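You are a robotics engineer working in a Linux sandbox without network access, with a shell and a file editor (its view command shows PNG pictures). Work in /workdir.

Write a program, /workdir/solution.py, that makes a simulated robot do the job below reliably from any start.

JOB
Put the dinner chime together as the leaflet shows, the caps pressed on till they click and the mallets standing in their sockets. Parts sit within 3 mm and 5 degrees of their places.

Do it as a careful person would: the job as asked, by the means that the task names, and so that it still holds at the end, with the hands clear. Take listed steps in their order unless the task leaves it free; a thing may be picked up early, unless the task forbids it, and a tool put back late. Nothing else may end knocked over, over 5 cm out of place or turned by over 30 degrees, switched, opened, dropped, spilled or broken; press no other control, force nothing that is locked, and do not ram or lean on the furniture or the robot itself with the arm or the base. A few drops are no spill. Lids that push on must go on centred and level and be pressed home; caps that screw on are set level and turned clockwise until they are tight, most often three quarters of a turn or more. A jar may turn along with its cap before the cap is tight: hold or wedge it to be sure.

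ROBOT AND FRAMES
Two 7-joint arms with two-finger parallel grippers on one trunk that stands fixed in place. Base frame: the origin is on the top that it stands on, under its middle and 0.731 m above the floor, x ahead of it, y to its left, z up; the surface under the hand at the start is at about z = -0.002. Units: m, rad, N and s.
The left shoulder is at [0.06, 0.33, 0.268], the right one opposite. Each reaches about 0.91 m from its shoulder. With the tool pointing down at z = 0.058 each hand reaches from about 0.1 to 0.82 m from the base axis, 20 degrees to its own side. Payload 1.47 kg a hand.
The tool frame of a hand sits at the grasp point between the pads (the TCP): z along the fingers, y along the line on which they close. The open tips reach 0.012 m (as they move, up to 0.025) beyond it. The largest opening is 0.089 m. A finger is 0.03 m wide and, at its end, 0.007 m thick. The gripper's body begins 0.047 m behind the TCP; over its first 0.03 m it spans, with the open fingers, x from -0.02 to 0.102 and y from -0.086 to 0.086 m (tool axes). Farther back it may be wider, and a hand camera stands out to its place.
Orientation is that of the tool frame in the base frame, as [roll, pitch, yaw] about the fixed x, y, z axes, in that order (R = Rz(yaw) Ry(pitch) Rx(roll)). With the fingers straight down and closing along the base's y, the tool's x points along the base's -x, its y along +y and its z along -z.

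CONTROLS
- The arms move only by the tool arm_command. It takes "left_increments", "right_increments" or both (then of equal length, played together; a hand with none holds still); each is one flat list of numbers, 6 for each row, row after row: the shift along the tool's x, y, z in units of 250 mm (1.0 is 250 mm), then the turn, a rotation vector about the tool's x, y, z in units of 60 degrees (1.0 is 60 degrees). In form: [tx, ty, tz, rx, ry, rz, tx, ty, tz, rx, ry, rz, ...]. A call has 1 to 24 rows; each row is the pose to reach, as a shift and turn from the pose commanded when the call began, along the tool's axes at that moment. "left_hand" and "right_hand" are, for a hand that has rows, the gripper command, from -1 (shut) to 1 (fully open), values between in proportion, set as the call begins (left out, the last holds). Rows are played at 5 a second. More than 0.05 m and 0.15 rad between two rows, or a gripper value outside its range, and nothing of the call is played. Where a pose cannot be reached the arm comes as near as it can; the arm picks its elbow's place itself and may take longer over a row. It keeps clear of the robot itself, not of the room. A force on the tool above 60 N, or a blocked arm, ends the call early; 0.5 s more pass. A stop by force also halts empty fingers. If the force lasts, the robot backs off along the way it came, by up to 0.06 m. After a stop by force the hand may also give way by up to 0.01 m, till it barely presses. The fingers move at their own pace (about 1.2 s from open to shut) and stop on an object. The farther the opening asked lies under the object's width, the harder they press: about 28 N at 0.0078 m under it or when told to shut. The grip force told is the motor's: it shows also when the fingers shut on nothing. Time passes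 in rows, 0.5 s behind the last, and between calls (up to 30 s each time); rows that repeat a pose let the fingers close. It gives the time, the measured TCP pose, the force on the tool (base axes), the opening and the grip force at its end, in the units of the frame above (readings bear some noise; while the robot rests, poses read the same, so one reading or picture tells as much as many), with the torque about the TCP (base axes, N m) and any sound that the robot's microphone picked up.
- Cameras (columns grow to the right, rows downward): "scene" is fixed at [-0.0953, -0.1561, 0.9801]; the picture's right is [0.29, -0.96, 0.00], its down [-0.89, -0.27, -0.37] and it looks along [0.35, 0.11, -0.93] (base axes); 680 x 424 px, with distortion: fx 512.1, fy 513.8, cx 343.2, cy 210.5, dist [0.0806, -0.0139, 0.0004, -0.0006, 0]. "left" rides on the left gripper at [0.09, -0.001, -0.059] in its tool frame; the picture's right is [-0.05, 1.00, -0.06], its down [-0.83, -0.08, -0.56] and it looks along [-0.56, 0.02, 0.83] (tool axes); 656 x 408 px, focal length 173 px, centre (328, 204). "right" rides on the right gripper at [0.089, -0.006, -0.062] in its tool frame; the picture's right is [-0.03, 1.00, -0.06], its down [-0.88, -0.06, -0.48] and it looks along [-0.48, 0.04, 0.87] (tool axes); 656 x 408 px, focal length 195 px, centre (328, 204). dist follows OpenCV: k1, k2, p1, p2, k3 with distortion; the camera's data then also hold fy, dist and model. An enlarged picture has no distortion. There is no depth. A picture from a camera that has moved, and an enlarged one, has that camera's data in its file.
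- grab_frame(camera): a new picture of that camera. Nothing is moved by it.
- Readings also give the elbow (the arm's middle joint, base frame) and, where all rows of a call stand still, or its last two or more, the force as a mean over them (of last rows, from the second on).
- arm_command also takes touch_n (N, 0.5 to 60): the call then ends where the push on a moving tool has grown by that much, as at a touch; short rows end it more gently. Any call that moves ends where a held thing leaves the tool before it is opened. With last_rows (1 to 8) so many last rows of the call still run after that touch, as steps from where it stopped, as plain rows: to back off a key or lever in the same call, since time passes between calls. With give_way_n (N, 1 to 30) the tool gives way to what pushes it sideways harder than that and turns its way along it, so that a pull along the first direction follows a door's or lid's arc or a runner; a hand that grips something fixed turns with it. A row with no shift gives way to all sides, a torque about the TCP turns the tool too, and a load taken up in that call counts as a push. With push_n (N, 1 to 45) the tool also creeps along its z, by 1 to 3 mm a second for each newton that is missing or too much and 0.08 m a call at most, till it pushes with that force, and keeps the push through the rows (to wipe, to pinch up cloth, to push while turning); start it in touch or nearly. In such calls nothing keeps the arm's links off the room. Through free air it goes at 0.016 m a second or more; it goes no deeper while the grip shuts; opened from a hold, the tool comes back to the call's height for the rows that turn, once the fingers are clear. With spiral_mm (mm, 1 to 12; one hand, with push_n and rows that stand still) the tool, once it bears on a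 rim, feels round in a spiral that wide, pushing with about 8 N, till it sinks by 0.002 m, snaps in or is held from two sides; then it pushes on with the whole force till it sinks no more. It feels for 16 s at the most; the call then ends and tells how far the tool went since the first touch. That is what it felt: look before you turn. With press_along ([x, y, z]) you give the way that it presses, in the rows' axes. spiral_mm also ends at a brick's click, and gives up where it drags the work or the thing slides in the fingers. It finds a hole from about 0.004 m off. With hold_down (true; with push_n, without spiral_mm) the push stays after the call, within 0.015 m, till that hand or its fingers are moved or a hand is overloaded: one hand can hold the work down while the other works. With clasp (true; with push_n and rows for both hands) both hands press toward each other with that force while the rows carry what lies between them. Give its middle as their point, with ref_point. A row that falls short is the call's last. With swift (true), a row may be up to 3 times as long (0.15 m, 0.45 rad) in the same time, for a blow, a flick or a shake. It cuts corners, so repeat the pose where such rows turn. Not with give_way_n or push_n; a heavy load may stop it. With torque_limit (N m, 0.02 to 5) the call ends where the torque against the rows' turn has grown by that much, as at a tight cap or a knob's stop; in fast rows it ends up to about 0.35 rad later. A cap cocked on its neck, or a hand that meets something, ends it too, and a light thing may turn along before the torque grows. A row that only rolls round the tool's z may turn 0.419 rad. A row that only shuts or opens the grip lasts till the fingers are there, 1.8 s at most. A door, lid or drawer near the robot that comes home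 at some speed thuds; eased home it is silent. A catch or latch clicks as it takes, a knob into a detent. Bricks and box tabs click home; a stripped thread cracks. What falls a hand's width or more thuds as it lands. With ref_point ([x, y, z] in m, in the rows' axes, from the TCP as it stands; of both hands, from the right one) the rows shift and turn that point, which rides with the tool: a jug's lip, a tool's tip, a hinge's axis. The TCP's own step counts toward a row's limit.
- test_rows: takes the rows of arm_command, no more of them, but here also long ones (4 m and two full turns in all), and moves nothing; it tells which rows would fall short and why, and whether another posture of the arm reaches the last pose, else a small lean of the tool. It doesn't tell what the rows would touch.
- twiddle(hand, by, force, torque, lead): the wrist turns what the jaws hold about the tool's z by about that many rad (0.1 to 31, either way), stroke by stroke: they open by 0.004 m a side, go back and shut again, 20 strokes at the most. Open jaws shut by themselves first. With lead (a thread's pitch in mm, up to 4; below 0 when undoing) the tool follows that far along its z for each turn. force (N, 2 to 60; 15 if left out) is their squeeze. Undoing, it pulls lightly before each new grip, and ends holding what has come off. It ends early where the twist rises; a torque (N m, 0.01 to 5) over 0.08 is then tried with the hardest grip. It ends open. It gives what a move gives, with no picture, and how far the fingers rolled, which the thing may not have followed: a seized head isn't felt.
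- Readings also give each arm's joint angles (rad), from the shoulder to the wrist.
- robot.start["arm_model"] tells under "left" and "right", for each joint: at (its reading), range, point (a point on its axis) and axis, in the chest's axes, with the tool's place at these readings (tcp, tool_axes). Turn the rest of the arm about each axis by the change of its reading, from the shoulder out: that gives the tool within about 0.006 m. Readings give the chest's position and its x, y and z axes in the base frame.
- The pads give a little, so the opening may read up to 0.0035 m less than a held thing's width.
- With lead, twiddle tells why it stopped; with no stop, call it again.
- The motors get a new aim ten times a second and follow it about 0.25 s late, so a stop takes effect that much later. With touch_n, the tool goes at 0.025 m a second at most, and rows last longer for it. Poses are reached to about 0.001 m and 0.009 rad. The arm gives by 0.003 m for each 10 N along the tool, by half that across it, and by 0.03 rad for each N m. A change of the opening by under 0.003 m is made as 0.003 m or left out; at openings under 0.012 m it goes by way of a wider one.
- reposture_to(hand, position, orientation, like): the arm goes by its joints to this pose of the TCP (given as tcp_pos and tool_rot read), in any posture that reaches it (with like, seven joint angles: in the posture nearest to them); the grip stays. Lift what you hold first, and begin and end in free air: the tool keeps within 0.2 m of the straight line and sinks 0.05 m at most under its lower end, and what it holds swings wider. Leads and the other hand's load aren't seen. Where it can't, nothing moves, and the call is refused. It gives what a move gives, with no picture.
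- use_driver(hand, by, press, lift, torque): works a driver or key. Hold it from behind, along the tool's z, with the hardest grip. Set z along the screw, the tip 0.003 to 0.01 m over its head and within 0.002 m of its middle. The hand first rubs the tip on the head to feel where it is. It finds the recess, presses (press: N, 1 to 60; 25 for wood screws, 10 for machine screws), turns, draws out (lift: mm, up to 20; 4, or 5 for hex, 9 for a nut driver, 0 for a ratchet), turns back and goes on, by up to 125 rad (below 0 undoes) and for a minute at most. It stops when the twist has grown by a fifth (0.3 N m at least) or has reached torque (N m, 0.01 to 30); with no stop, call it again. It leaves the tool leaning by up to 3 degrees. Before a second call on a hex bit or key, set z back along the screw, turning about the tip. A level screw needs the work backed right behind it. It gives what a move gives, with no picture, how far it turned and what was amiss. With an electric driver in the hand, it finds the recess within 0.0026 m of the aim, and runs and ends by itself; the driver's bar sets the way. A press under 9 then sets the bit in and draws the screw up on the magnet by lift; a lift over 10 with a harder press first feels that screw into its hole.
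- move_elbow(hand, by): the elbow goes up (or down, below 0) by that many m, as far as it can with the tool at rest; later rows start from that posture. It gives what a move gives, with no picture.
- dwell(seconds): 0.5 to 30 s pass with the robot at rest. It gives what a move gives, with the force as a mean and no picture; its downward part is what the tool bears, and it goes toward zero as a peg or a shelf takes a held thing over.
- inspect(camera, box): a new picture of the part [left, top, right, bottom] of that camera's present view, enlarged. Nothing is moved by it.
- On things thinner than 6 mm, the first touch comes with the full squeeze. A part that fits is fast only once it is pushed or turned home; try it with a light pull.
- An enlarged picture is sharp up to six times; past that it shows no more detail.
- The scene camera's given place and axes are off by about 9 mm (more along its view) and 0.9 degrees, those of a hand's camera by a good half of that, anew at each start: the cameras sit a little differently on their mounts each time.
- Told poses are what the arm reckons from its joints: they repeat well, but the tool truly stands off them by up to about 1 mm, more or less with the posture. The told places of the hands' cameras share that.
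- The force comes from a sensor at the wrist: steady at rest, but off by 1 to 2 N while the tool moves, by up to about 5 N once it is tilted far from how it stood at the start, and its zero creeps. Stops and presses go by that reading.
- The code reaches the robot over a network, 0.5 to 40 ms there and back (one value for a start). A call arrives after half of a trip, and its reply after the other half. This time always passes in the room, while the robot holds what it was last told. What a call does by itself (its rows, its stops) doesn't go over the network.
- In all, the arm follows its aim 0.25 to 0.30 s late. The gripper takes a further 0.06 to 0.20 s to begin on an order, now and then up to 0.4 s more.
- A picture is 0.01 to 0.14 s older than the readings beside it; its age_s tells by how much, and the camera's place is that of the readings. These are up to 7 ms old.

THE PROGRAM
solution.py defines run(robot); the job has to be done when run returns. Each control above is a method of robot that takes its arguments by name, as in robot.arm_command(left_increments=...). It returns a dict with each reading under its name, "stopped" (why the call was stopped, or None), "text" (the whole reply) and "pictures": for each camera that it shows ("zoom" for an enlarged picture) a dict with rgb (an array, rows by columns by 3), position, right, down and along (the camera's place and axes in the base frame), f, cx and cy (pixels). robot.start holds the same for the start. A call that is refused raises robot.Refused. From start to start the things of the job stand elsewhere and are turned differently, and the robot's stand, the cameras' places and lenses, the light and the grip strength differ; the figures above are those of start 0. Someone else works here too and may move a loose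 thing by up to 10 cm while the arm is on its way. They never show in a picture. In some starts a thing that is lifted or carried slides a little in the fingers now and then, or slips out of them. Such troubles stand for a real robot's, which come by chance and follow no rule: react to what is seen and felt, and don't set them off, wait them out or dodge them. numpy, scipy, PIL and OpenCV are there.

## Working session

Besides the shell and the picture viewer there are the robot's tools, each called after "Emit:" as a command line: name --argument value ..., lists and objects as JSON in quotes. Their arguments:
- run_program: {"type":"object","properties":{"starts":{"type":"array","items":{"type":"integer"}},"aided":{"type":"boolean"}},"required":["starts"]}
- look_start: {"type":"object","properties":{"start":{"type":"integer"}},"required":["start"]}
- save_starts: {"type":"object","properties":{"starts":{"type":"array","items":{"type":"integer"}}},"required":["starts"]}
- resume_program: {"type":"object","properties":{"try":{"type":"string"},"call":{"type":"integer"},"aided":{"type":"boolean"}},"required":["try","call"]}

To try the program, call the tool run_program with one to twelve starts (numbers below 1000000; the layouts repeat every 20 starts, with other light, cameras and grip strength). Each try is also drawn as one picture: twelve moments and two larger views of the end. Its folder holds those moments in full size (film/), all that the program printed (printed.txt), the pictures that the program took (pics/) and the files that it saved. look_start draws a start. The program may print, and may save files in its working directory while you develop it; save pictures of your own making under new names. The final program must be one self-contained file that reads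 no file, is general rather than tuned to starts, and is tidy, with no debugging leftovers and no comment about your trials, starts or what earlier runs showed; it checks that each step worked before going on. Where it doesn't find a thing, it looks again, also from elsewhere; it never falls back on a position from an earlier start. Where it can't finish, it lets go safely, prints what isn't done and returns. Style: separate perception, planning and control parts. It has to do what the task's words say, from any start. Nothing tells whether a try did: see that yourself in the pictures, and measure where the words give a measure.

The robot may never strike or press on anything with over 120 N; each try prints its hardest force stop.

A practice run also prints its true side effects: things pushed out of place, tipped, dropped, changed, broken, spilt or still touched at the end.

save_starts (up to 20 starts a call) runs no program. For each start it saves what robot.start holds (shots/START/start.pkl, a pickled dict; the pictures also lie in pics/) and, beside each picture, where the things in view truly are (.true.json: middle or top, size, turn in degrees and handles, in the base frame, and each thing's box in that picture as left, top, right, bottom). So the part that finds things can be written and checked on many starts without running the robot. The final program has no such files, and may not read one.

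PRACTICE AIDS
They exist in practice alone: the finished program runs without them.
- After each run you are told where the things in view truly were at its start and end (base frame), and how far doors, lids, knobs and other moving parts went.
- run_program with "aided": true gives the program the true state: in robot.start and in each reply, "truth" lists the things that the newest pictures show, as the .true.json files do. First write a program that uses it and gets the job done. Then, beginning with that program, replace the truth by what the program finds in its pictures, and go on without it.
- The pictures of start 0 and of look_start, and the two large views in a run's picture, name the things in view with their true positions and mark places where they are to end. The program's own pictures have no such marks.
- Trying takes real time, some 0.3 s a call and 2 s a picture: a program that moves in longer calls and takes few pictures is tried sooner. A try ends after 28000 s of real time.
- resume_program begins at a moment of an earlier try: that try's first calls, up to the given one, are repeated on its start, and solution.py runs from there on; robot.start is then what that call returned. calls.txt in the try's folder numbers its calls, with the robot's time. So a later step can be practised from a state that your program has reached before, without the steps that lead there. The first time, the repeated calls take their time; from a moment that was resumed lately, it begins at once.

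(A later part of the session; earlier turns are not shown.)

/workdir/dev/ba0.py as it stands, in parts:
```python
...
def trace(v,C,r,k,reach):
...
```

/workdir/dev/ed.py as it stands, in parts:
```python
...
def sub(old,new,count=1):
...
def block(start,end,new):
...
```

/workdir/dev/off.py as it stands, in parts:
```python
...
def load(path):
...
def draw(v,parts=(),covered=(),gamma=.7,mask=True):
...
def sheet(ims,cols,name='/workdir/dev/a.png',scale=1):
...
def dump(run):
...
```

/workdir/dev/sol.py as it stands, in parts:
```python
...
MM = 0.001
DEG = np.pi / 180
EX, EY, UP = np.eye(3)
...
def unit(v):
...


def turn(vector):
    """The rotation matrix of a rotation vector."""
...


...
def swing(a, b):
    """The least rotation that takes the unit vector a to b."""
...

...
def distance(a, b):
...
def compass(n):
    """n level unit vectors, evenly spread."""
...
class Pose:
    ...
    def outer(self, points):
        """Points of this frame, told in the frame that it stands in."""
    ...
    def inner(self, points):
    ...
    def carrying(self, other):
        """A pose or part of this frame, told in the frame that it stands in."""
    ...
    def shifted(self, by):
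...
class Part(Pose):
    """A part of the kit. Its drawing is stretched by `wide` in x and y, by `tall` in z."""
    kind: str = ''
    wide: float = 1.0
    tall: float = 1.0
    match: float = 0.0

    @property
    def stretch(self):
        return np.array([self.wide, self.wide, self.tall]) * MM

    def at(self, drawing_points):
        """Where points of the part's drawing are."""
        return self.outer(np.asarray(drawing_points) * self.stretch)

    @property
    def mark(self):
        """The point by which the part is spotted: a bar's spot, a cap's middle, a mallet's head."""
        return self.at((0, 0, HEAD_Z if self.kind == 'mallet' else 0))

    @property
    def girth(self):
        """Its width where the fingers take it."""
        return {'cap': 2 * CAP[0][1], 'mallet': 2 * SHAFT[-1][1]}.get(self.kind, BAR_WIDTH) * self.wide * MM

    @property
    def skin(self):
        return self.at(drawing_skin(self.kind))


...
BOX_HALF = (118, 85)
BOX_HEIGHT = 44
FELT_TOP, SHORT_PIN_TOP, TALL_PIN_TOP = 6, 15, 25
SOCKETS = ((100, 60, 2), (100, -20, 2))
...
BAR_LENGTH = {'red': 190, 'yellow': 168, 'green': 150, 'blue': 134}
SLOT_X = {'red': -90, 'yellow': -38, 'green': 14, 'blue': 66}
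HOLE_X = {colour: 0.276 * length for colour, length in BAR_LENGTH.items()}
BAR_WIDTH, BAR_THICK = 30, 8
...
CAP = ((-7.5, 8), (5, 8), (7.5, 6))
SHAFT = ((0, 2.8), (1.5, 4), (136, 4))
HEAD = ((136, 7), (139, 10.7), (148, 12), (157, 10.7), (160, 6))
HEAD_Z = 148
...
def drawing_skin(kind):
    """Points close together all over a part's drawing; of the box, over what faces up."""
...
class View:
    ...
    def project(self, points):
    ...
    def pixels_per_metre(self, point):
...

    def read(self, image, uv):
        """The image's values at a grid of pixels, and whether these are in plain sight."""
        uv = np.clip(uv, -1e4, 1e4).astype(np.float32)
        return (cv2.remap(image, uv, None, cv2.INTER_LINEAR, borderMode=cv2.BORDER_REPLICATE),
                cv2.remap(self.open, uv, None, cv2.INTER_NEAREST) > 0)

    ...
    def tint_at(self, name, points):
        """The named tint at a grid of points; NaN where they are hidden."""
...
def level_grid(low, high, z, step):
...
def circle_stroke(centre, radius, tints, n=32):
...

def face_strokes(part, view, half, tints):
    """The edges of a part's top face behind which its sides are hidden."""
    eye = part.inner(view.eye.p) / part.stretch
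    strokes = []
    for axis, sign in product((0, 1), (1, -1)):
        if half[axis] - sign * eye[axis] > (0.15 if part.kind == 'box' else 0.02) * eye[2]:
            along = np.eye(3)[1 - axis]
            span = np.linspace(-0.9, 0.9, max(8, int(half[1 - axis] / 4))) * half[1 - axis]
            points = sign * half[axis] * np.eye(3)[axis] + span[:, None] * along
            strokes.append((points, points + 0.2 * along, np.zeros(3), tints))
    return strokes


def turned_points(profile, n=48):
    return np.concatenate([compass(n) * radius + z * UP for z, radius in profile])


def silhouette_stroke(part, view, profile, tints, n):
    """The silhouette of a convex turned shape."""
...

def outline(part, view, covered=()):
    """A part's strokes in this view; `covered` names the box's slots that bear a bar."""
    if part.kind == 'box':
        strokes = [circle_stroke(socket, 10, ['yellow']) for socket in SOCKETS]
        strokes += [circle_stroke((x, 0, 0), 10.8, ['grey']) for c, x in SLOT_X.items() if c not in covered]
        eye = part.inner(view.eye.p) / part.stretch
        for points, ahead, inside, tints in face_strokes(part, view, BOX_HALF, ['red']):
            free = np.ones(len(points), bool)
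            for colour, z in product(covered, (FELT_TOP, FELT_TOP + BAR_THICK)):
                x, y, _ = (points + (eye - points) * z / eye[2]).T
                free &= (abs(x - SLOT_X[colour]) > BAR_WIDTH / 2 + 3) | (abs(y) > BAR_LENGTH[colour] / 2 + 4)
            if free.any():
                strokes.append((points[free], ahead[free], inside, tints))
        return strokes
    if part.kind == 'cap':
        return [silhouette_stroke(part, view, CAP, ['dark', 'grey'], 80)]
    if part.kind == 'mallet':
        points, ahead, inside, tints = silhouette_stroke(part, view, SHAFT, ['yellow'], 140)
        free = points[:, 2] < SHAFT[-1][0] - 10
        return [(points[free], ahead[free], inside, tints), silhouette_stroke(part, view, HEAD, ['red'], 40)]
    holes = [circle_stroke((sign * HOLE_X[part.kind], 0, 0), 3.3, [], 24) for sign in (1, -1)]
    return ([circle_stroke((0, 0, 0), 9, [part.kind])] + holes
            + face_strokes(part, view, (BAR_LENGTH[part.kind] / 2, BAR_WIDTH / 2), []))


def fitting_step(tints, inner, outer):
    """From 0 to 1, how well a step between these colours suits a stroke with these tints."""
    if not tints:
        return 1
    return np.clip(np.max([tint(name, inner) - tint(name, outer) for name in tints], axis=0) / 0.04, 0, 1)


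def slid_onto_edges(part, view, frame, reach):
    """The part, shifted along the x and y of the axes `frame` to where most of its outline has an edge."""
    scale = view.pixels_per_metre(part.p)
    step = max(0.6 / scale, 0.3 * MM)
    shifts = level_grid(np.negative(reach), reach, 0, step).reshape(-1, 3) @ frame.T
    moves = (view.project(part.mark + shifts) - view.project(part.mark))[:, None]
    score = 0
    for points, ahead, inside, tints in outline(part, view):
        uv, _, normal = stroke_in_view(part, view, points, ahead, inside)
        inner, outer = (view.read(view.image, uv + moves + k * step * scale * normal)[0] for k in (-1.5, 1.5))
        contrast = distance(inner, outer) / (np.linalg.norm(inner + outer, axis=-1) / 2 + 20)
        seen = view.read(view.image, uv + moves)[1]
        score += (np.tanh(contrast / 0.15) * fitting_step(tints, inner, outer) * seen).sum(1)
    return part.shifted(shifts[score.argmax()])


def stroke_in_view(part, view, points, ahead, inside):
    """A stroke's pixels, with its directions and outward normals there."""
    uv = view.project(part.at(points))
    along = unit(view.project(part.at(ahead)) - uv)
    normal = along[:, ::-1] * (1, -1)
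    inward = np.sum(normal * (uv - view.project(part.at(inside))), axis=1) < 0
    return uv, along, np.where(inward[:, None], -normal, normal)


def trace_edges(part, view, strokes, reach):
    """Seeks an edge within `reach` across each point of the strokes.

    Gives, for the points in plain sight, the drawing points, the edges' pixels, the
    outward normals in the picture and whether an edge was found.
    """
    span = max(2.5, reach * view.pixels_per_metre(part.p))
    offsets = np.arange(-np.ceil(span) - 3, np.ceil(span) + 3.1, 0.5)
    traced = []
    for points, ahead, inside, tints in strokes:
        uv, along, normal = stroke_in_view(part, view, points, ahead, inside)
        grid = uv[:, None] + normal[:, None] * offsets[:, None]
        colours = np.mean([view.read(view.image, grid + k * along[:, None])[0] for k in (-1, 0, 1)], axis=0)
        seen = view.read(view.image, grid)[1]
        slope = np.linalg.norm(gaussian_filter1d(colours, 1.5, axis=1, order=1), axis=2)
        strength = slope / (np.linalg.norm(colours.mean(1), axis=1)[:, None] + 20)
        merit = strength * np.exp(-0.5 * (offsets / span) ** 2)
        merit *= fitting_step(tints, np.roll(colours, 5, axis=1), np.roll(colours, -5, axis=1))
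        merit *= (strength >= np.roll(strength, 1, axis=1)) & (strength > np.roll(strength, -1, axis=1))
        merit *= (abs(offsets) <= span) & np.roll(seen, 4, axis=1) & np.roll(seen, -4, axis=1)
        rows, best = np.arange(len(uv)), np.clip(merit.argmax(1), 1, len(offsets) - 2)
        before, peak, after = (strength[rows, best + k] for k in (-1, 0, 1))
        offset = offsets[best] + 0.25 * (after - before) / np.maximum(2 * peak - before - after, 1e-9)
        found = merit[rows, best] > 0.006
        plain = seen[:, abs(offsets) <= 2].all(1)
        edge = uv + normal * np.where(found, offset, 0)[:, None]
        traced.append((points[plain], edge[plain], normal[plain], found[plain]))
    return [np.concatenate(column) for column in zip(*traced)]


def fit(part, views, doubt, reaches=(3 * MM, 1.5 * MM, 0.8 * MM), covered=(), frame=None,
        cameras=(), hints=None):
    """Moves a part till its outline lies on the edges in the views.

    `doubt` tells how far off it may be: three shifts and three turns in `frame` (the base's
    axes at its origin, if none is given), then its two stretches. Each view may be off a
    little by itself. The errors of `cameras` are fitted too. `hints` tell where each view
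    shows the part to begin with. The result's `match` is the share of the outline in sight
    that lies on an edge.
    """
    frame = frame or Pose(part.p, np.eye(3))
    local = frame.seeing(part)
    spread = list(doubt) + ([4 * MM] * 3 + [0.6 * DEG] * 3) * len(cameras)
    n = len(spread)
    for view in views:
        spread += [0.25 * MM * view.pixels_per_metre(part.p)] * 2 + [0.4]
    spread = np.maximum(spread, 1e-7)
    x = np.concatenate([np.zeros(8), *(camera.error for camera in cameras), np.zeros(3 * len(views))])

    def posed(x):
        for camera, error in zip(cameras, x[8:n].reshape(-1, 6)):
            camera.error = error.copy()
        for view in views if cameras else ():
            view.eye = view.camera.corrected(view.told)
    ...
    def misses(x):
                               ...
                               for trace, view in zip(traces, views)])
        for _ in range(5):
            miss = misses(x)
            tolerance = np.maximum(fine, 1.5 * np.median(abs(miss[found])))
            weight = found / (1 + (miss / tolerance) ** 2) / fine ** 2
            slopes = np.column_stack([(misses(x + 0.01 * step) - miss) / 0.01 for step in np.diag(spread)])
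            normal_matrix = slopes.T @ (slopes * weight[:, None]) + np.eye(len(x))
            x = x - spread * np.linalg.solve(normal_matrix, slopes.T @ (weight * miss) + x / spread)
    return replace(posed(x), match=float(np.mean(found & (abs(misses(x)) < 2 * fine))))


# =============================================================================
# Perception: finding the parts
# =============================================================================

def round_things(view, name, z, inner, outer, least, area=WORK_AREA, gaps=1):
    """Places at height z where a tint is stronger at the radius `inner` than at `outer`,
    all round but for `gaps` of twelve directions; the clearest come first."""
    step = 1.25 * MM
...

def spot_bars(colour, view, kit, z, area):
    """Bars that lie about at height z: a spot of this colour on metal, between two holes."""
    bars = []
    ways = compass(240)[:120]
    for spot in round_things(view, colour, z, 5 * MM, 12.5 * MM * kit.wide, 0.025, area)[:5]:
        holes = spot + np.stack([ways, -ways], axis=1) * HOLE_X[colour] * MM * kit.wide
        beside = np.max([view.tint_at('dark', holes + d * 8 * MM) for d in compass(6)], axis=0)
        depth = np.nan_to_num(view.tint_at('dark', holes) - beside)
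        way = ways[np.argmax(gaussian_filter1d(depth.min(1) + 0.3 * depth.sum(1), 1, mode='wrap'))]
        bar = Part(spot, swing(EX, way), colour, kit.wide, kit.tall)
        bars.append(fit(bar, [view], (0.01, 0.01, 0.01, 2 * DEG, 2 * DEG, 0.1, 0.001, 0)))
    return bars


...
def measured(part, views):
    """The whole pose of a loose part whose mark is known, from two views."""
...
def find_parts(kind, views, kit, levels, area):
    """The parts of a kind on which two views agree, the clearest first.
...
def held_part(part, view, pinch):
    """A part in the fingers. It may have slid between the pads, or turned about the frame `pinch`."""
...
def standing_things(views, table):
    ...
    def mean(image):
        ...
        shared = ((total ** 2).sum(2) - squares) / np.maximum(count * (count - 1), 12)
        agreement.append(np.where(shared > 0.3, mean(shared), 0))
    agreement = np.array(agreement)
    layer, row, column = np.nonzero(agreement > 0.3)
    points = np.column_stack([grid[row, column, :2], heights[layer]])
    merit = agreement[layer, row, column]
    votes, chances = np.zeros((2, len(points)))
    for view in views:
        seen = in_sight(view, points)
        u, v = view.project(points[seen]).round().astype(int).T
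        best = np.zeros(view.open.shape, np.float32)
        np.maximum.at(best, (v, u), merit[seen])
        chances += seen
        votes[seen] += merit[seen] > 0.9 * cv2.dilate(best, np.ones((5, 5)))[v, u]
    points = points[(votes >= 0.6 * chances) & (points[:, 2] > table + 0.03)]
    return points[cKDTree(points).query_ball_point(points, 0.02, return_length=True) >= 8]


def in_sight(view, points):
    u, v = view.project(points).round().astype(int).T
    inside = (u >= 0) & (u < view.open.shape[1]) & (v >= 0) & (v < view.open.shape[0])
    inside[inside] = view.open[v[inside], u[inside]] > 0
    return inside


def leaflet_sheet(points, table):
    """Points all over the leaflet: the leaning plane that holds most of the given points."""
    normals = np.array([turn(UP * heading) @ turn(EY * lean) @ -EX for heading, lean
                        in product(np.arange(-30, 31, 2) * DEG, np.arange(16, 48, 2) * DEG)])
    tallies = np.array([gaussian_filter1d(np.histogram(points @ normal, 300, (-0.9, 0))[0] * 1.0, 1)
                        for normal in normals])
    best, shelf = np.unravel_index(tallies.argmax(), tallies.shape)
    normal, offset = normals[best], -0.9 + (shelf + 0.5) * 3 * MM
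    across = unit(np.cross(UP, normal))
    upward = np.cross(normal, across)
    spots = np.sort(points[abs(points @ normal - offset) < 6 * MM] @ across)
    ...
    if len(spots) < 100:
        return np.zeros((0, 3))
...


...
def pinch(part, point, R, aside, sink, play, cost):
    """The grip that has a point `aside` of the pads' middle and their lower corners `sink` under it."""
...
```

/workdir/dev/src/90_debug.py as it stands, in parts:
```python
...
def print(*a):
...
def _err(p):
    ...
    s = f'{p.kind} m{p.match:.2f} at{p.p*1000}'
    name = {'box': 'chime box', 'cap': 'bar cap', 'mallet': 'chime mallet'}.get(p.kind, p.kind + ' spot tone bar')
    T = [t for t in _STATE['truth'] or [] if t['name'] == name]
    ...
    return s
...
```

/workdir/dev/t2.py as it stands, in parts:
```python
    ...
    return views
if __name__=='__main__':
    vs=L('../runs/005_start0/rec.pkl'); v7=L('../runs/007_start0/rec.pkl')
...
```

```bash
cd /workdir/dev && cat > t6.py <<'E'
from off import *
ims=[]
def crop(v,c,s=130,g=.45):
    u=v.project(c).round().astype(int); im=np.pad(draw(v,gamma=g,mask=False),((s,s),(s,s),(0,0))); return cv2.resize(im[u[1]:u[1]+2*s,u[0]:u[0]+2*s],(360,360),interpolation=cv2.INTER_CUBIC)
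d,cams,V=dump('016_start1')
for k in range(1,len(d['views'])):
    t=max([t for t in V[k].truth if t['name']=='bar cap'],key=lambda t:t['tilt']); ims.append(crop(V[k],np.array(t['centre']),110))
print(t)
d,cams,V=dump('010_start3')
for k in (60,65,74): ims.append(crop(V[k],V[k].tool.outer(V[k].load.p),150))
for k in (57,58,59): 
    t=min([t for t in V[k].truth if t['name']=='bar cap'],key=lambda t:distance(np.array(t['centre'][:2]),(.209,-.136))); ims.append(crop(V[k],np.array(t['centre']),70))
sheet(ims,4)
E
python t6.py
```

```text
{'name': 'bar cap', 'centre': [0.204, -0.286, 0.006], 'size': [0.016, 0.016, 0.017], 'yaw': -104.0, 'tilt': 89, 'foot_top_z': [-0.005, 0.017]}
```

View /workdir/dev/a.png

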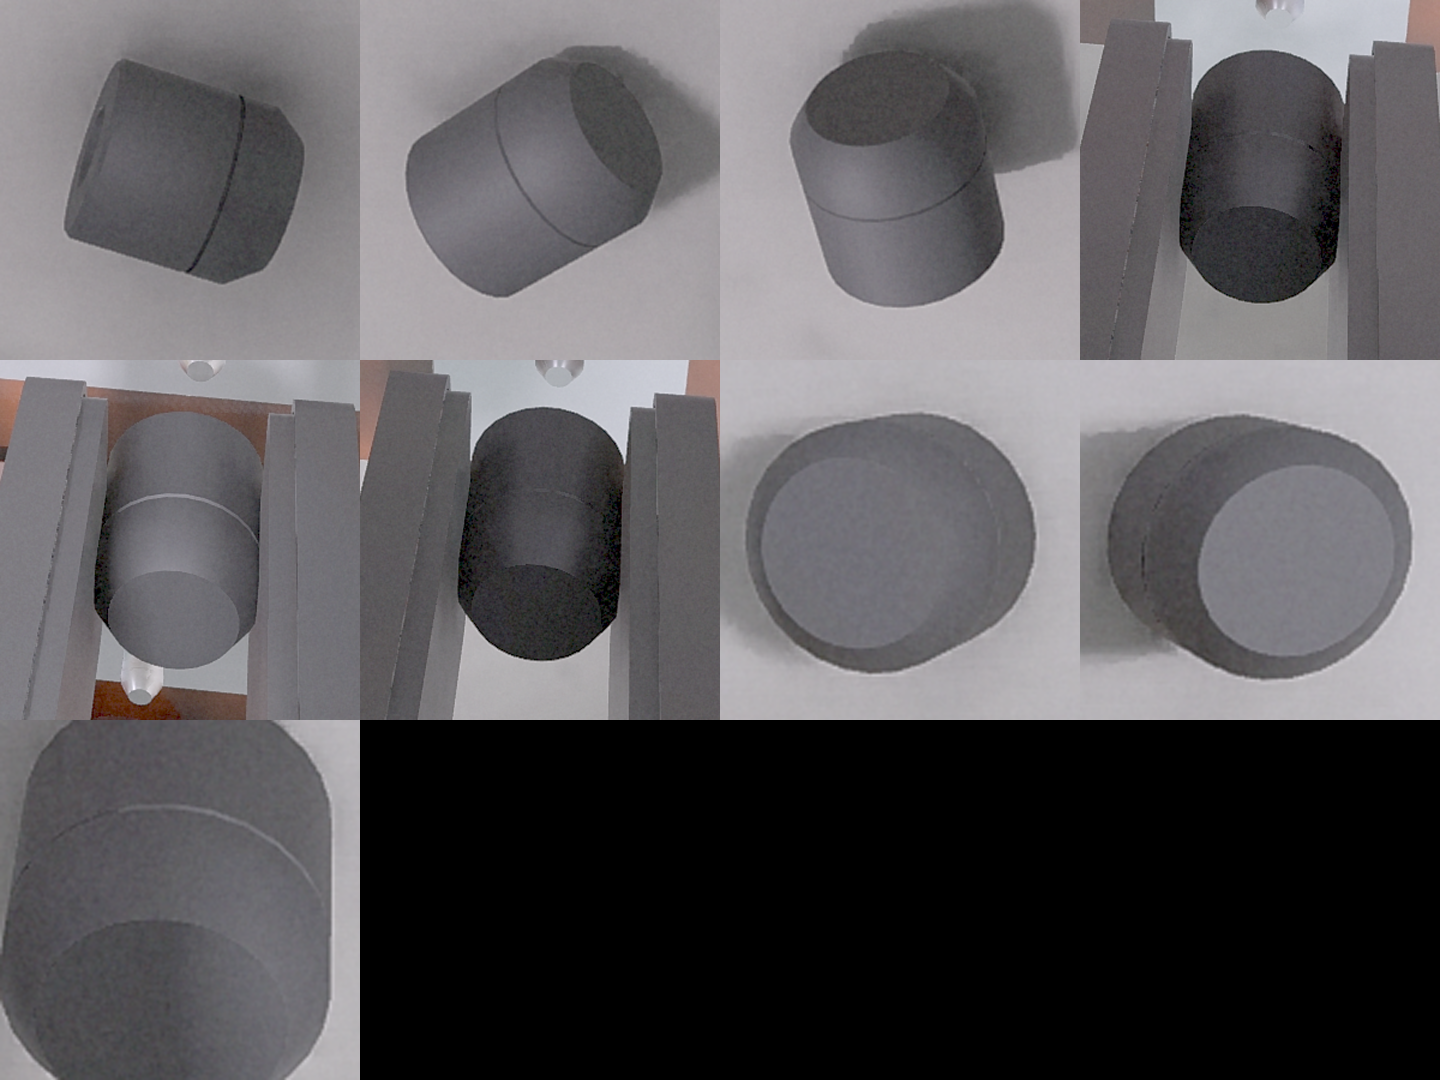

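```bash
cd /workdir/dev && cat > t6.py <<'E'
from off import *
import sol
def resid(p,views,which=-1):
    r=[]
    for v in views:
        pts,edge,n,found=trace_edges(p,v,[outline(p,v)[which]],1.2*MM)
        r.append((np.sum((edge-v.project(p.at(pts)))*n,1)/v.pixels_per_metre(p.mark)/MM)[found])
    return np.concatenate(r)
d,cams,V=dump('016_start1'); vs=[V[1],V[2],V[3]]; kit=V[1].box; print(kit.wide,kit.tall)
c=np.array([.204,-.286,.006])
best=max([fit(Part(c,swing(UP,w),'cap',kit.wide,kit.tall),vs,(.005,)*3+(.02,.02,.3,.005,.01)) for w in compass(12)],key=lambda p:p.match)
print(best.match,best.R[:,2])
for zc,rt in product((4,4.5,5,5.5),(5.2,5.6,6,6.4)):
    sol.CAP=((-7.5,8),(zc,8),(7.5,rt))
    p=fit(best,vs,(.005,)*3+(.02,.02,.3,.02,.03)); r=resid(p,vs); print(zc,rt,round(p.match,2),'%.3f %.3f w%.3f t%.3f'%(r.mean(),r.std(),p.wide,p.tall))
d,cams,V=dump('010_start3')
ims=[]
def crop(v,c,s,ps):
    u=v.project(c).round().astype(int); im=np.pad(draw(v,ps,mask=False),((s,s),(s,s),(0,0))); return cv2.resize(im[u[1]:u[1]+2*s,u[0]:u[0]+2*s],(408,408),interpolation=cv2.INTER_CUBIC)
for ks in ((91,92),(99,100)):
    vs=[V[k] for k in ks]; m=find_parts('mallet',vs,vs[0].box,[0.015],((.15,-.35),(.45,-.1)))
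    print([(x.match,x.mark,x.tall) for x in m])
    ims+=[crop(v,m[0].mark,50,m) for v in vs]
cv2.imwrite('a.png',np.vstack([np.hstack(ims)[:,:1632],np.pad(np.hstack([draw(V[97]),draw(V[92])]),((0,0),(0,320),(0,0)))]))
E
python t6.py
```

```text
0.9876530811325065 1.0929556933069222
0.9666666666666667 [ 0.967 -0.256  0.008]
4 5.2 0.91 0.043 0.199 w0.986 t1.133
4 5.6 0.92 0.054 0.215 w0.984 t1.118
4 6 0.93 0.055 0.208 w0.982 t1.101
4 6.4 0.92 0.056 0.214 w0.978 t1.086
4.5 5.2 0.94 0.026 0.196 w0.984 t1.132
4.5 5.6 0.97 0.035 0.204 w0.983 t1.118
4.5 6 0.98 0.045 0.196 w0.980 t1.102
4.5 6.4 0.95 0.053 0.215 w0.977 t1.087
5 5.2 0.93 0.036 0.250 w0.981 t1.130
5 5.6 0.95 0.031 0.201 w0.979 t1.117
5 6 0.97 0.028 0.181 w0.979 t1.102
5 6.4 0.96 0.041 0.210 w0.976 t1.087
5.5 5.2 0.86 -0.007 0.275 w0.980 t1.129
5.5 5.6 0.9 0.006 0.238 w0.978 t1.116
5.5 6 0.94 0.023 0.219 w0.975 t1.101
5.5 6.4 0.93 0.044 0.214 w0.973 t1.086
[(0.8785942492012779, array([ 0.418, -0.243,  0.014]), np.float64(1.0620402713371084)), (0.7738853503184714, array([ 0.419, -0.206,  0.021]), np.float64(1.0213326506307372))]
[(0.89171974522293, array([ 0.419, -0.207,  0.015]), np.float64(1.0597946532373506))]
```

View /workdir/dev/a.png

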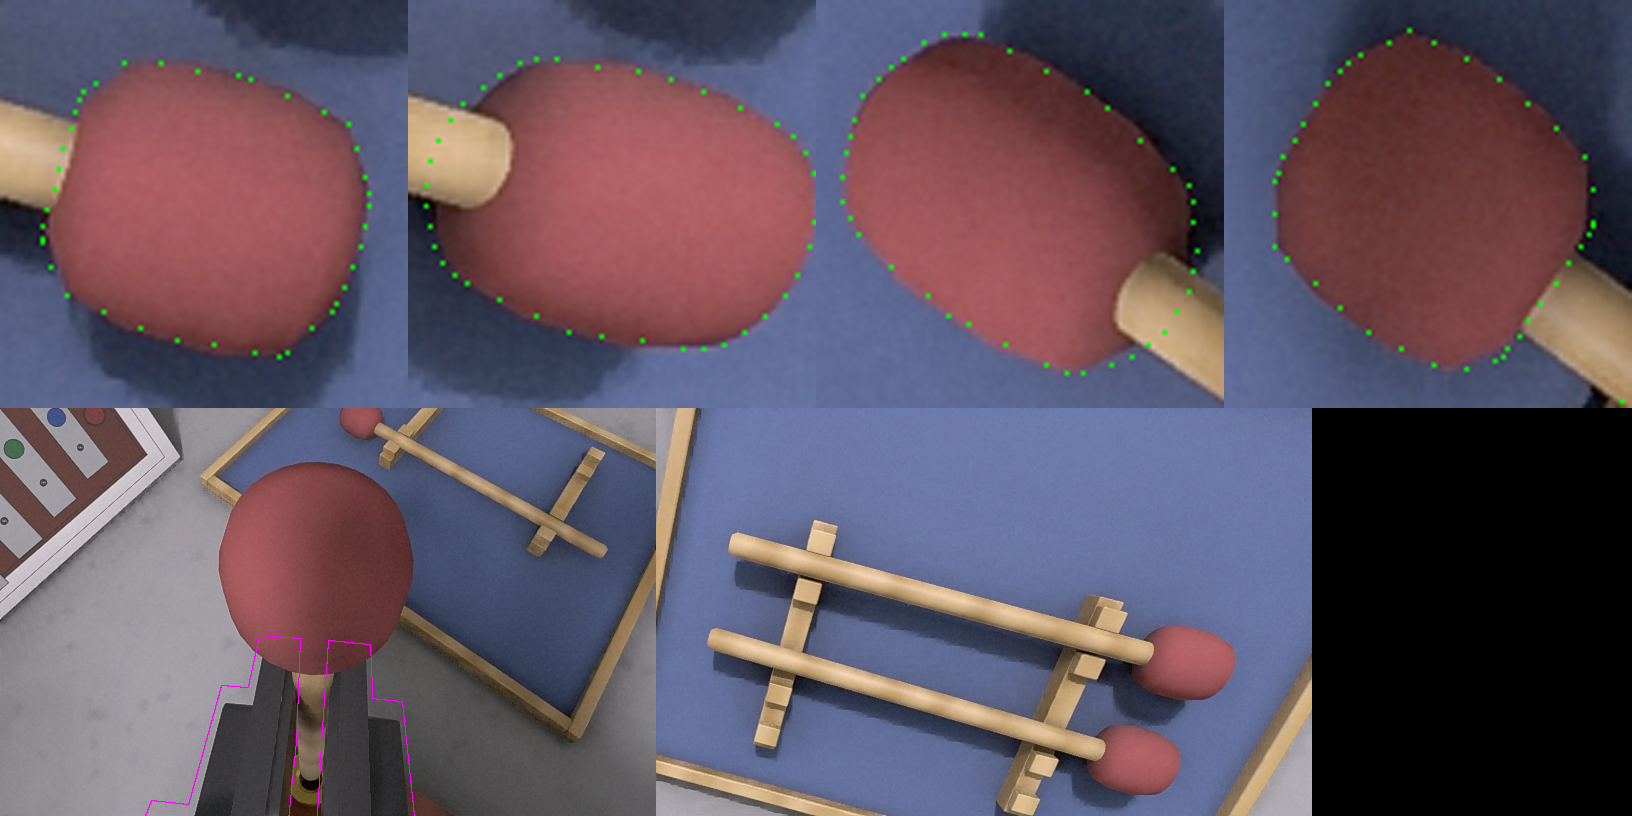

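```bash
cd /workdir/dev && cat > t6.py <<'E'
from off import *
import sol
from scipy.optimize import least_squares
sets=[]
for run,kss in (('010_start3',((91,92),(99,100))),('010_start4',((197,198),))):
    d,cams,V=dump(run)
    for ks in kss:
        vs=[V[k] for k in ks]; m=find_parts('mallet',vs,vs[0].box,[0.015],((.15,-.35),(.45,-.1)))[0]; sets.append([m,vs,None])
    for k in ((97,102) if '3' in run[-1] else (200,)):
        v=V[k]; fr=Pose(v.tool.outer(v.pinch),v.tool.R); sets.append([held_part(v.tool.carrying(v.load),v,fr),[v],fr])
def prof(x): return ((136,x[0]),(x[1],x[2]),(x[3],12),(x[4],x[5]),(160,x[6]))
x=np.array([7,139,10.7,148,157,10.7,6.])
for it in range(8):
    sol.HEAD=prof(x); E=[]
    for s in sets:
        s[0]=held_part(s[0],s[1][0],s[2]) if s[2] else measured(s[0],s[1])
        for v in s[1]:
            pts,edge,n,f=trace_edges(s[0],v,[silhouette_stroke(s[0],v,sol.HEAD,['red'],120)],1.2*MM); E.append((s[0],v,edge[f]))
    def res(x):
        r=[]
        for p,v,e in E:
            h=cv2.convexHull(v.project(p.at(turned_points(prof(x)))).astype(np.float32))
            r+=[-cv2.pointPolygonTest(h,(float(a),float(b)),True)/v.pixels_per_metre(p.mark)/MM for a,b in e]
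        return np.array(r)
    o=least_squares(res,x,loss='cauchy',f_scale=.2,diff_step=1e-3); x=o.x
    print(x.round(2),np.median(abs(o.fun)).round(3),[round(s[0].match,2) for s in sets])
E
python t6.py
```

```text
[  5.72 139.89  11.16 151.37 157.03  10.59   5.91] 0.116 [0.88, 0.89, 0.47, 0.52, 0.87, 0.49]
[  5.41 140.06  11.47 151.84 156.96  10.58   5.95] 0.094 [0.91, 0.94, 0.58, 0.6, 0.91, 0.57]
[  5.84 140.31  11.63 151.96 156.93  10.57   5.97] 0.082 [0.89, 0.93, 0.57, 0.61, 0.91, 0.57]
[  5.51 140.2   11.66 152.   156.89  10.57   5.9 ] 0.078 [0.9, 0.92, 0.61, 0.62, 0.91, 0.58]
[  5.91 140.35  11.7  151.99 156.87  10.57   5.85] 0.075 [0.9, 0.93, 0.61, 0.62, 0.91, 0.58]
[  5.56 140.17  11.69 151.97 156.84  10.57   5.79] 0.073 [0.9, 0.92, 0.61, 0.64, 0.91, 0.6]
[  5.94 140.33  11.71 151.95 156.83  10.56   5.75] 0.074 [0.9, 0.93, 0.61, 0.64, 0.91, 0.6]
[  5.61 140.13  11.69 151.93 156.8   10.57   5.7 ] 0.071 [0.9, 0.93, 0.61, 0.64, 0.91, 0.6]
```

```bash
cd /workdir/dev && cp -r src src_v1 && cat > /tmp/e1.py <<'EOF'
from ed import *
sub("HEAD = ((136, 7), (139, 10.7), (148, 12), (157, 10.7), (160, 6))","HEAD = ((136, 5.8), (140, 11.8), (152, 12), (157, 10.5), (160, 5.7))")
sub('''    @property
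    def skin(self):
        return self.at(drawing_skin(self.kind))
''','''    @property
    def skin(self):
        return self.at(drawing_skin(self.kind))

    def overturned(self):
        """A bar or cap that fills the same space with its other face up."""
        return replace(self, p=self.at((0, 0, -BAR_THICK * (self.kind != 'cap'))), R=self.R * (1, -1, -1))
''')
block("def face_strokes(","def turned_points",'''def face_strokes(part, view, half, tints, z=0):
    """The edges of a part's face at the height z behind which its sides are hidden."""
    eye = part.inner(view.eye.p) / part.stretch
    strokes = []
    for axis, sign in product((0, 1), (1, -1)):
        if half[axis] - sign * eye[axis] > (0.15 if part.kind == 'box' else 0.02) * abs(eye[2]):
            along = np.eye(3)[1 - axis]
            span = np.linspace(-0.9, 0.9, max(8, int(half[1 - axis] / 4))) * half[1 - axis]
            points = sign * half[axis] * np.eye(3)[axis] + span[:, None] * along + z * UP
            strokes.append((points, points + 0.2 * along, z * UP, tints))
    return strokes


''')
block("def outline(","def fitting_step",'''def box_strokes(box, view, covered):
    strokes = [circle_stroke(socket, 10, ['yellow']) for socket in SOCKETS]
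    strokes += [circle_stroke((x, 0, 0), 10.8, ['grey']) for c, x in SLOT_X.items() if c not in covered]
    eye = box.inner(view.eye.p) / box.stretch
    for points, ahead, inside, tints in face_strokes(box, view, BOX_HALF, ['red']):
        free = np.ones(len(points), bool)
        for colour, z in product(covered, (FELT_TOP, FELT_TOP + BAR_THICK)):
            x, y, _ = (points + (eye - points) * z / eye[2]).T
            free &= (abs(x - SLOT_X[colour]) > BAR_WIDTH / 2 + 3) | (abs(y) > BAR_LENGTH[colour] / 2 + 4)
        if free.any():
            strokes.append((points[free], ahead[free], inside, tints))
    return strokes


def outline(part, view, covered=()):
    """A part's strokes in this view, the one by which it is spotted first.

    `covered` names the box's slots that bear a bar.
    """
    from_above = part.inner(view.eye.p)[2] > 0
    if part.kind == 'box':
        return box_strokes(part, view, covered)
    if part.kind == 'cap':
        z, radius = CAP[-1 if from_above else 0]
        end_face = [circle_stroke((0, 0, z), radius, [], 24)] * int(view.shows_detail(part.p))
        return [silhouette_stroke(part, view, CAP, ['dark', 'grey'], 80)] + end_face
    if part.kind == 'mallet':
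        points, ahead, inside, tints = silhouette_stroke(part, view, SHAFT, ['yellow'], 140)
        rays = unit(part.at(points) - view.eye.p)
        free = np.linalg.norm(np.cross(rays, part.mark - view.eye.p), axis=1) > 0.016
        shaft = [(points[free], ahead[free], inside, tints)] * int(free.any())
        return [silhouette_stroke(part, view, HEAD, ['red'], 60)] + shaft
    z = 0 if from_above else -BAR_THICK
    return ([circle_stroke((0, 0, 0), 9, [])] * int(from_above)
            + [circle_stroke((sign * HOLE_X[part.kind], 0, z), 3.3, [], 24) for sign in (1, -1)]
            + face_strokes(part, view, (BAR_LENGTH[part.kind] / 2, BAR_WIDTH / 2), [], z))


''')
block("def slid_onto_edges(","def stroke_in_view",'''def aligned(part, views, shifts=((0, 0, 0),), turns=((0, 0, 0),), pivot=None, strokes=None):
    """The part after that one of these shifts, and of these turns about a pivot, which puts
    most of its outline (or of so many of its strokes) on edges. Its `match` tells how much."""
    pivot = part.mark if pivot is None else pivot
    shifts, turns = np.asarray(shifts), turn(turns)
    scores = []
    for view in views:
        score, count = 0, 0
        apart = max(1.2, 0.9 * MM * view.pixels_per_metre(pivot))
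        for points, ahead, inside, tints in outline(part, view)[:strokes]:
            here, onward, middle = (view.project((part.at(np.atleast_2d(some)) - pivot) @ turns.transpose(0, 2, 1)
                                                 + pivot + shifts[:, None, None]) for some in (points, ahead, inside))
            uv, normal = (a.reshape(-1, len(points), 2) for a in (here, outward(here, onward, middle)))
            (inner, seen), (outer, _) = (view.read(view.image, uv + k * apart * normal) for k in (-1, 1))
            contrast = distance(inner, outer) / (np.linalg.norm(inner + outer, axis=-1) / 2 + 20)
            score += (np.tanh(contrast / 0.15) * fitting_step(tints, inner, outer) * seen).sum(1)
            count += len(points)
        scores.append(score / count)
    best = np.sum(scores, axis=0).argmax()
    move = Pose(pivot + shifts[best // len(turns)], turns[best % len(turns)])
    return replace(move.carrying(part.shifted(-pivot)), match=float(np.sort(scores, axis=0)[-2:, best][0]))


def outward(uv, ahead, inside):
    """A stroke's outward normals in the picture."""
    normal = unit(ahead - uv)[..., ::-1] * (1, -1)
    return np.where(np.sum(normal * (uv - inside), axis=-1, keepdims=True) < 0, -normal, normal)


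''')
block("def stroke_in_view(","def trace_edges","")
sub('''        uv, along, normal = stroke_in_view(part, view, points, ahead, inside)
''','''        uv, onward, middle = (view.project(part.at(some)) for some in (points, ahead, inside))
        along, normal = unit(onward - uv), outward(uv, onward, middle)
''')
sub('''    def read(self, image, uv):''','''    def shows_detail(self, point):
        return self.pixels_per_metre(point) > 3 / MM

    def shows(self, points):
        """Which of these points are in plain sight."""
        u, v = self.project(points).round().astype(int).T
        inside = (u >= 0) & (u < self.open.shape[1]) & (v >= 0) & (v < self.open.shape[0])
        inside[inside] = self.open[v[inside], u[inside]] > 0
        return inside

    def read(self, image, uv):''')
block("def in_sight(","def leaflet_sheet","")
sub("in_sight(view, points)","view.shows(points)")
sub('''        cameras=(), hints=None):''','''        cameras=(), hints=None, spare=0):''')
sub('''    shows the part to begin with. The result's `match` is the share of the outline in sight
    that lies on an edge.''','''    shows the part to begin with. The result's `match` is the share of the outline in sight
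    that lies on an edge, in all but the `spare` worst views.''')
sub('''        spread += [0.25 * MM * view.pixels_per_metre(part.p)] * 2 + [0.4]''','''        scale = view.pixels_per_metre(part.mark) * MM
        spread += [0.25 * scale, 0.25 * scale, max(0.4, 0.1 * scale)]''')
sub('''    return replace(posed(x), match=float(np.mean(found & (abs(misses(x)) < 2 * fine))))''',
'''    hits = np.split(found & (abs(misses(x)) < 2 * fine), np.cumsum([len(trace[3]) for trace in traces[:-1]]))
    hits.sort(key=lambda some: some.sum() / (len(some) + 20))
    return replace(posed(x), match=float(np.mean([some.sum() / max(len(some), 30) for some in hits[spare:]])))''')
sub("view.pixels_per_metre(part.p))","view.pixels_per_metre(part.mark))",0)
block("def spot_bars(",None,'''def deepened(part, pivot, view, views, kit):
    """A part that one view shows, moved along the line of sight to where the others show it too."""
    ray = (pivot - view.eye.p) / (pivot - view.eye.p)[2]
    rises = kit.p[2] + np.arange(-BOX_HEIGHT + 4, 50) * MM * kit.tall - pivot[2]
    return aligned(part, views, rises[:, None] * ray, pivot=pivot, strokes=1)


def bar_at(colour, place, face_up, view, views, kit):
    """The bar whose spot, or else one of whose holes, a view seems to show at this place."""
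    bar = Part(place, np.eye(3), colour, kit.wide, kit.tall)
    bar, anchor = (bar, (0, 0, 0)) if face_up else (bar.overturned(), (HOLE_X[colour], 0, -BAR_THICK))
    bar = deepened(bar.shifted(place - bar.at(anchor)), place, view, views, kit)
    if bar.match < 0.4:
        return None
    angles = list(product(np.arange(0, 180 if face_up else 360, 1.5), np.arange(-30, 31, 6)))
    bar = aligned(bar, views, turns=Rotation.from_euler('ZY', angles, True).as_rotvec(), pivot=bar.at(anchor))
    bar = aligned(bar, views, turns=np.arange(-36, 37, 6)[:, None] * DEG * bar.R[:, 0], pivot=bar.at(anchor))
    bars = [measured(guess, views) for guess in [bar] + [bar.overturned()] * (not face_up)]
    return max(bars, key=lambda bar: bar.match + 0.04 * bar.R[2, 2])


def mallet_at(place, view, views, kit):
    """The mallet whose red head a view seems to show at this place, on a pale wooden shaft."""
    ways = compass(360)
    shafts = place + ways[:, None] * np.linspace(20, HEAD_Z - 20, 40)[:, None] * MM * kit.tall
    aside = np.cross(UP, ways)[:, None] * 8 * MM
    ridge = view.tint_at('yellow', shafts) - np.maximum(view.tint_at('yellow', shafts + aside),
                                                        view.tint_at('yellow', shafts - aside))
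    score = gaussian_filter1d(np.clip(np.nan_to_num(ridge) / 0.06, 0, 1).mean(1), 1, mode='wrap')
    if score.max() < 0.3 or np.mean(view.tint_at('red', place + compass(12)[None] * 7 * MM) > 0.08) < 0.8:
        return None
    mallet = Part(place, swing(UP, -ways[score.argmax()]), 'mallet', kit.wide, kit.tall)
    mallet = aligned(mallet.shifted(place - mallet.mark), [view], NEAR_SHIFTS / 2, strokes=1)
    mallet = deepened(mallet, mallet.mark, view, views, kit)
    if mallet.match < 0.4:
        return None
    sight = unit(mallet.mark - view.eye.p)
    axes = np.array([sight, unit(np.cross(sight, mallet.R[:, 2]))])
    mallet = aligned(mallet, views, turns=list(product(np.arange(-2, 2.1, 0.5), range(-36, 37))) @ axes * DEG)
    return measured(with_shaft_end(mallet, views), views)


def with_shaft_end(mallet, views):
    """The mallet, stretched from its head to where the wood of its shaft ends."""
    lengths = np.arange(0.12, 0.18, 0.5 * MM)
    wood = np.array([view.tint_at('yellow', (mallet.mark - lengths[:, None] * mallet.R[:, 2])[None])[0]
                     for view in views])
    fall = -np.nan_to_num(gaussian_filter1d(wood, 2.5, order=1)).sum(0)
    if fall.max() < 0.012:
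        return mallet
    length = lengths[fall.argmax()]
    return replace(mallet, p=mallet.mark - length * mallet.R[:, 2], tall=length / (HEAD_Z * MM))


def cap_at(place, view, views, kit):
    """The black cap that a view seems to show at this place. Only close views tell which way up it is."""
    cap = aligned(Part(place, np.eye(3), 'cap', kit.wide, kit.tall), [view], NEAR_SHIFTS, strokes=1)
    if cap.match < 0.4 or np.mean(view.tint_at('grey', cap.at([compass(8) * 4])) > -0.08) < 0.7:
        return None
    cap = measured(deepened(cap, cap.p, view, views, kit), views)
    x, y, z = kit.inner(cap.p) / kit.stretch
    if cap.match < 0.25 or z < 4 - BOX_HEIGHT * (abs(x) > BOX_HALF[0] or abs(y) > BOX_HALF[1]):
        return None
    if not view.shows_detail(cap.p):
        return cap
    guesses = [cap.overturned().shifted(-2 * MM * UP)]
    if cap.match < 0.9:
        guesses += [replace(cap, R=swing(UP, way)) for way in compass(12)]
    return max([cap] + [measured(guess, views) for guess in guesses], key=lambda c: c.match + 0.02 * (c is cap))


def measured(part, views):
    """The whole pose of a loose part that is roughly known. Two views have to show it."""
    turns_and_stretches = {'mallet': (0.1, 0.1, 0, 0, 0.03), 'cap': (0.1, 0.1, 0, 0.005, 0.01)}
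    doubt = (5 * MM,) * 3 + turns_and_stretches.get(part.kind, (0.1, 0.1, 0.1, 0.002, 0))
    if part.kind == 'cap' and not views[0].shows_detail(part.p):
        doubt = doubt[:3] + (0,) * 5
    return fit(part, views, doubt, (2.5 * MM, 1.5 * MM, 0.8 * MM), frame=Pose(part.mark, part.R),
               spare=len(views) - 2)


def find_parts(kind, views, kit, z, area, face_up=True):
    """The parts of a kind that lie in an area, about at the height z; the clearest come first."""
    parts = []
    for view in views:
        if kind == 'mallet':
            places = round_things(view, 'red', z, 6 * MM, 18 * MM * kit.wide, 0.03, area, gaps=3)[:8]
        elif kind == 'cap':
            places = round_things(view, 'dark', z, 4 * MM, 14 * MM * kit.wide, 0.035, area, gaps=3)
        elif face_up:
            places = round_things(view, kind, z, 5 * MM, 12.5 * MM * kit.wide, 0.025, area)[:6]
        else:
            places = round_things(view, 'dark', z, 1 * MM, 6.5 * MM * kit.wide, 0.03, area, gaps=0)
        for place in places:
            sight = unit(place - view.eye.p)
            if any(np.linalg.norm(np.cross(sight, known.mark - place)) < 0.01 for known in parts):
                continue
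            if kind in BAR_LENGTH:
                part = bar_at(kind, place, face_up, view, views, kit)
            else:
                part = (cap_at if kind == 'cap' else mallet_at)(place, view, views, kit)
            if part and part.match > 0.72 and all(distance(part.mark, known.mark) > 0.012 for known in parts):
                parts.append(part)
            if parts and kind in BAR_LENGTH:
                return parts
    return sorted(parts, key=lambda part: -part.match)


def held_part(part, view, pinch):
    """A part in the fingers. It may have slid between the pads, or turned about the frame `pinch`."""
    def refined(guess):
        return fit(guess, [view], (1.5 * MM, 0.4 * MM, 0.8 * MM, 0.4 * DEG, 3 * DEG, 0.4 * DEG, 0, 0),
                   (2 * MM, 1.2 * MM, 0.8 * MM), frame=pinch)

    unmoved = refined(part)
    if unmoved.match > 0.85:
        return unmoved
    shifts = list(product(np.arange(-18, 19, 1.5), [0], np.arange(-3, 10, 1.5))) @ pinch.R.T * MM
    turns = np.arange(-20, 21, 2)[:, None] * DEG * pinch.R[:, 1]
    moved = refined(aligned(part, [view], shifts, turns, pinch.p))
    return moved if moved.match > unmoved.match + 0.05 else unmoved


def sits(part, views):
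    """Whether the views show a part in this pose."""
    if part.kind == 'mallet':
        seen = fit(part, views, (0, 0, 3 * MM, 2 * DEG, 2 * DEG, 0, 0, 0), (6 * MM, 3 * MM, 1 * MM), spare=1)
    else:
        seen = fit(part, views, (2 * MM, 2 * MM, 2 * MM, 1 * DEG, 1 * DEG, 1 * DEG, 0, 0), spare=1)
    return seen.match > 0.5 and distance(seen.p, part.p) < 3 * MM and seen.R[2, 2] > np.cos(5 * DEG)


''')
sub('''# Perception: finding the parts
# =============================================================================
''','''# Perception: finding the parts
# =============================================================================

NEAR_SHIFTS = level_grid((-8 * MM, -8 * MM), (8 * MM, 8 * MM), 0, 0.7 * MM).reshape(-1, 3)

''')
EOF
python /tmp/e1.py 2>&1 || (cp /tmp/e1.py e1.py && python e1.py; rm e1.py)
cat > t8.py <<'E'
"""offline: find_parts on view groups of a run; prints misses, false ones and errors"""
from off import *
import re
NAME={'cap':'bar cap','mallet':'chime mallet',**{c:c+' spot tone bar' for c in BAR_LENGTH}}
def centre(p): return p.at((0,0,{'cap':0,'mallet':80}.get(p.kind,-4)))
def check(tag,vs,kit,z,area,kinds,verbose=False):
    T={(t['name'],tuple(t['centre'])):t for v in vs for t in v.truth}.values(); out=[]; t0=time.process_time()
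    for kind in kinds:
        ps=find_parts(kind,vs,kit,z,area); ts=[t for t in T if t['name']==NAME[kind]]
        for p in ps:
            e=min([centre(p)-t['centre'] for t in ts]+[np.ones(3)],key=np.linalg.norm)
            if np.linalg.norm(e)>.008: out.append(f'FALSE {kind} {p.match:.2f} {(p.mark*1000).round()}')
            else: out.append(f'{kind[:3]} {p.match:.2f} e{np.linalg.norm(e)*1000:.1f}'+(f' t{np.degrees(np.arccos(np.clip(p.R[2,2],-1,1))):.0f}' if verbose else ''))
        for t in ts:
            c=np.array(t['centre'])
            if (c[:2]>area[0]).all() and (c[:2]<area[1]).all() and sum(v.shows(c[None])[0] for v in vs)>=2 and all(distance(centre(p),c)>.008 for p in ps): out.append(f"MISS {kind} {c}")
    print(tag,'%.1fs'%(time.process_time()-t0),'; '.join(out))
if __name__=='__main__':
  for run in sys.argv[1:]:
    d,cams,V=dump(run); L=open(f'../runs/{run}/log.txt').read(); kit=V[37].box
    for side,s in (('right',-1),('left',1)):
        k=int(re.search(r'v(\d+) survey '+side,L)[1]); vs=[V[k-5],V[k-3],V[k-1]]
        check(run+side,vs,replace(kit,tall=1.0) if s<0 else kit,kit.at((0,0,-22))[2],tuple(zip((0,.66),sorted((-.12*s,.66*s)))),['mallet','cap',*BAR_LENGTH])
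E
python t8.py 009_start0 010_start{1,2,3,4,5,6}
```

```text
Traceback (most recent call last):
  File "/tmp/e1.py", line 1, in <module>
    from ed import *
ModuleNotFoundError: No module named 'ed'
009_start0right 7.8s mal 0.94 e2.4; mal 0.89 e1.8; cap 0.98 e1.7; cap 0.94 e2.1; cap 0.93 e2.1; cap 0.88 e0.9
009_start0left 3.8s red 1.00 e0.7; yel 1.00 e0.8; gre 1.00 e0.9; blu 1.00 e1.0
010_start1right 5.8s mal 0.87 e1.4; mal 0.85 e0.9; FALSE mallet 0.73 [ 428. -275.   20.]; cap 1.00 e1.1; cap 0.99 e1.2; cap 0.98 e0.9; cap 0.95 e2.1
010_start1left 2.8s red 1.00 e1.6; yel 1.00 e1.7; gre 1.00 e1.8; blu 1.00 e1.2
010_start2right 7.2s mal 0.92 e0.8; mal 0.90 e1.4; cap 1.00 e1.3; cap 1.00 e0.8; cap 1.00 e1.2; cap 0.95 e0.8
010_start2left 6.1s FALSE cap 0.74 [369. 329.  13.]; MISS red [0.304 0.413 0.009]; yel 1.00 e0.3; gre 1.00 e0.7; blu 1.00 e0.6
010_start3right 7.7s mal 0.90 e0.8; mal 0.90 e0.8; cap 1.00 e1.4; cap 1.00 e0.4; cap 1.00 e1.8; cap 0.98 e1.2
010_start3left 2.4s red 1.00 e0.8; yel 1.00 e0.9; gre 1.00 e0.3; blu 1.00 e1.0
010_start4right 7.2s mal 0.92 e1.5; mal 0.88 e0.5; cap 1.00 e0.7; cap 1.00 e0.5; cap 0.93 e0.7; cap 0.86 e0.7; FALSE yellow 0.78 [ 427. -389.   38.]
010_start4left 2.8s FALSE cap 0.81 [288.   8.  47.]; red 1.00 e0.5; yel 1.00 e0.5; gre 1.00 e0.4; blu 1.00 e1.0
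010_start5right 9.9s mal 0.93 e0.8; mal 0.89 e1.2; cap 1.00 e1.0; cap 0.96 e2.1; cap 0.91 e0.9; cap 0.88 e1.2
010_start5left 3.1s FALSE cap 0.74 [238. 277.   9.]; red 1.00 e1.1; yel 1.00 e1.2; gre 1.00 e1.4; blu 1.00 e0.9
010_start6right 9.9s mal 0.90 e1.4; mal 0.87 e1.4; cap 1.00 e0.7; cap 0.96 e1.6; cap 0.94 e1.0; cap 0.91 e1.0
010_start6left 3.5s red 1.00 e1.2; yel 1.00 e1.5; gre 1.00 e0.9; blu 0.99 e1.1
```

```bash
cd /workdir/dev && cat > t6.py <<'E'
from t8 import *
d,cams,V=dump('010_start2'); kit=V[37].box; vs=[V[29],V[31],V[33]]; z=kit.at((0,0,-22))[2]; area=((0,-.12),(.66,.66))
for v in vs:
    for pl in round_things(v,'red',z,5*MM,12.5*MM*kit.wide,.025,area)[:6]:
        b=deepened(Part(pl,np.eye(3),'red',kit.wide,kit.tall),pl,v,vs,kit); c=bar_at('red',pl,True,v,vs,kit); print(v.k,pl,b.p,b.match,c and c.match)
sheet([draw(v) for v in vs],3,scale=.7)
E
python t6.py
```

```text
29 [0.357 0.328 0.014] [0.357 0.328 0.014] 0.8838099241256714 0.500757059580589
29 [0.359 0.283 0.014] [0.359 0.284 0.011] 0.7656977772712708 0.5565902036490271
29 [0.355 0.373 0.014] [0.355 0.373 0.014] 0.6103004217147827 0.44594594594594594
29 [0.355 0.398 0.014] [0.356 0.401 0.009] 0.7400758266448975 0.5053386720053387
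29 [0.285 0.326 0.014] [0.285 0.325 0.016] 0.7435806393623352 0.4379968203497615
29 [0.361 0.24  0.014] [0.361 0.24  0.013] 0.7201088070869446 0.46846846846846846
31 [0.286 0.328 0.014] [0.286 0.327 0.011] 0.7270625829696655 0.460519342872284
31 [0.284 0.374 0.014] [0.283 0.374 0.01 ] 0.6466005444526672 0.4208845208845209
31 [0.338 0.351 0.014] [0.337 0.351 0.013] 0.9202739000320435 0.5826934221964648
31 [0.359 0.329 0.014] [0.359 0.329 0.012] 0.8631958961486816 0.5613975319857673
31 [0.356 0.374 0.014] [0.356 0.374 0.008] 0.5815524458885193 0.43860246801423275
31 [0.288 0.274 0.014] [0.303 0.291 0.079] 0.5502439141273499 0.4208277103013945
33 [0.304 0.413 0.014] [0.296 0.399 0.043] 0.33484458923339844 None
33 [0.354 0.328 0.014] [0.355 0.328 0.011] 0.8349204063415527 0.5675675675675675
33 [0.355 0.284 0.014] [0.356 0.284 0.012] 0.8067331910133362 0.48603225073813305
33 [0.28  0.386 0.014] [ 0.283  0.392 -0.001] 0.6719644069671631 0.6061496278887584
33 [0.28  0.373 0.014] [0.28  0.372 0.015] 0.6232393383979797 0.5392958748221905
33 [0.281 0.326 0.014] [0.281 0.326 0.014] 0.7298692464828491 0.4707207207207207
```

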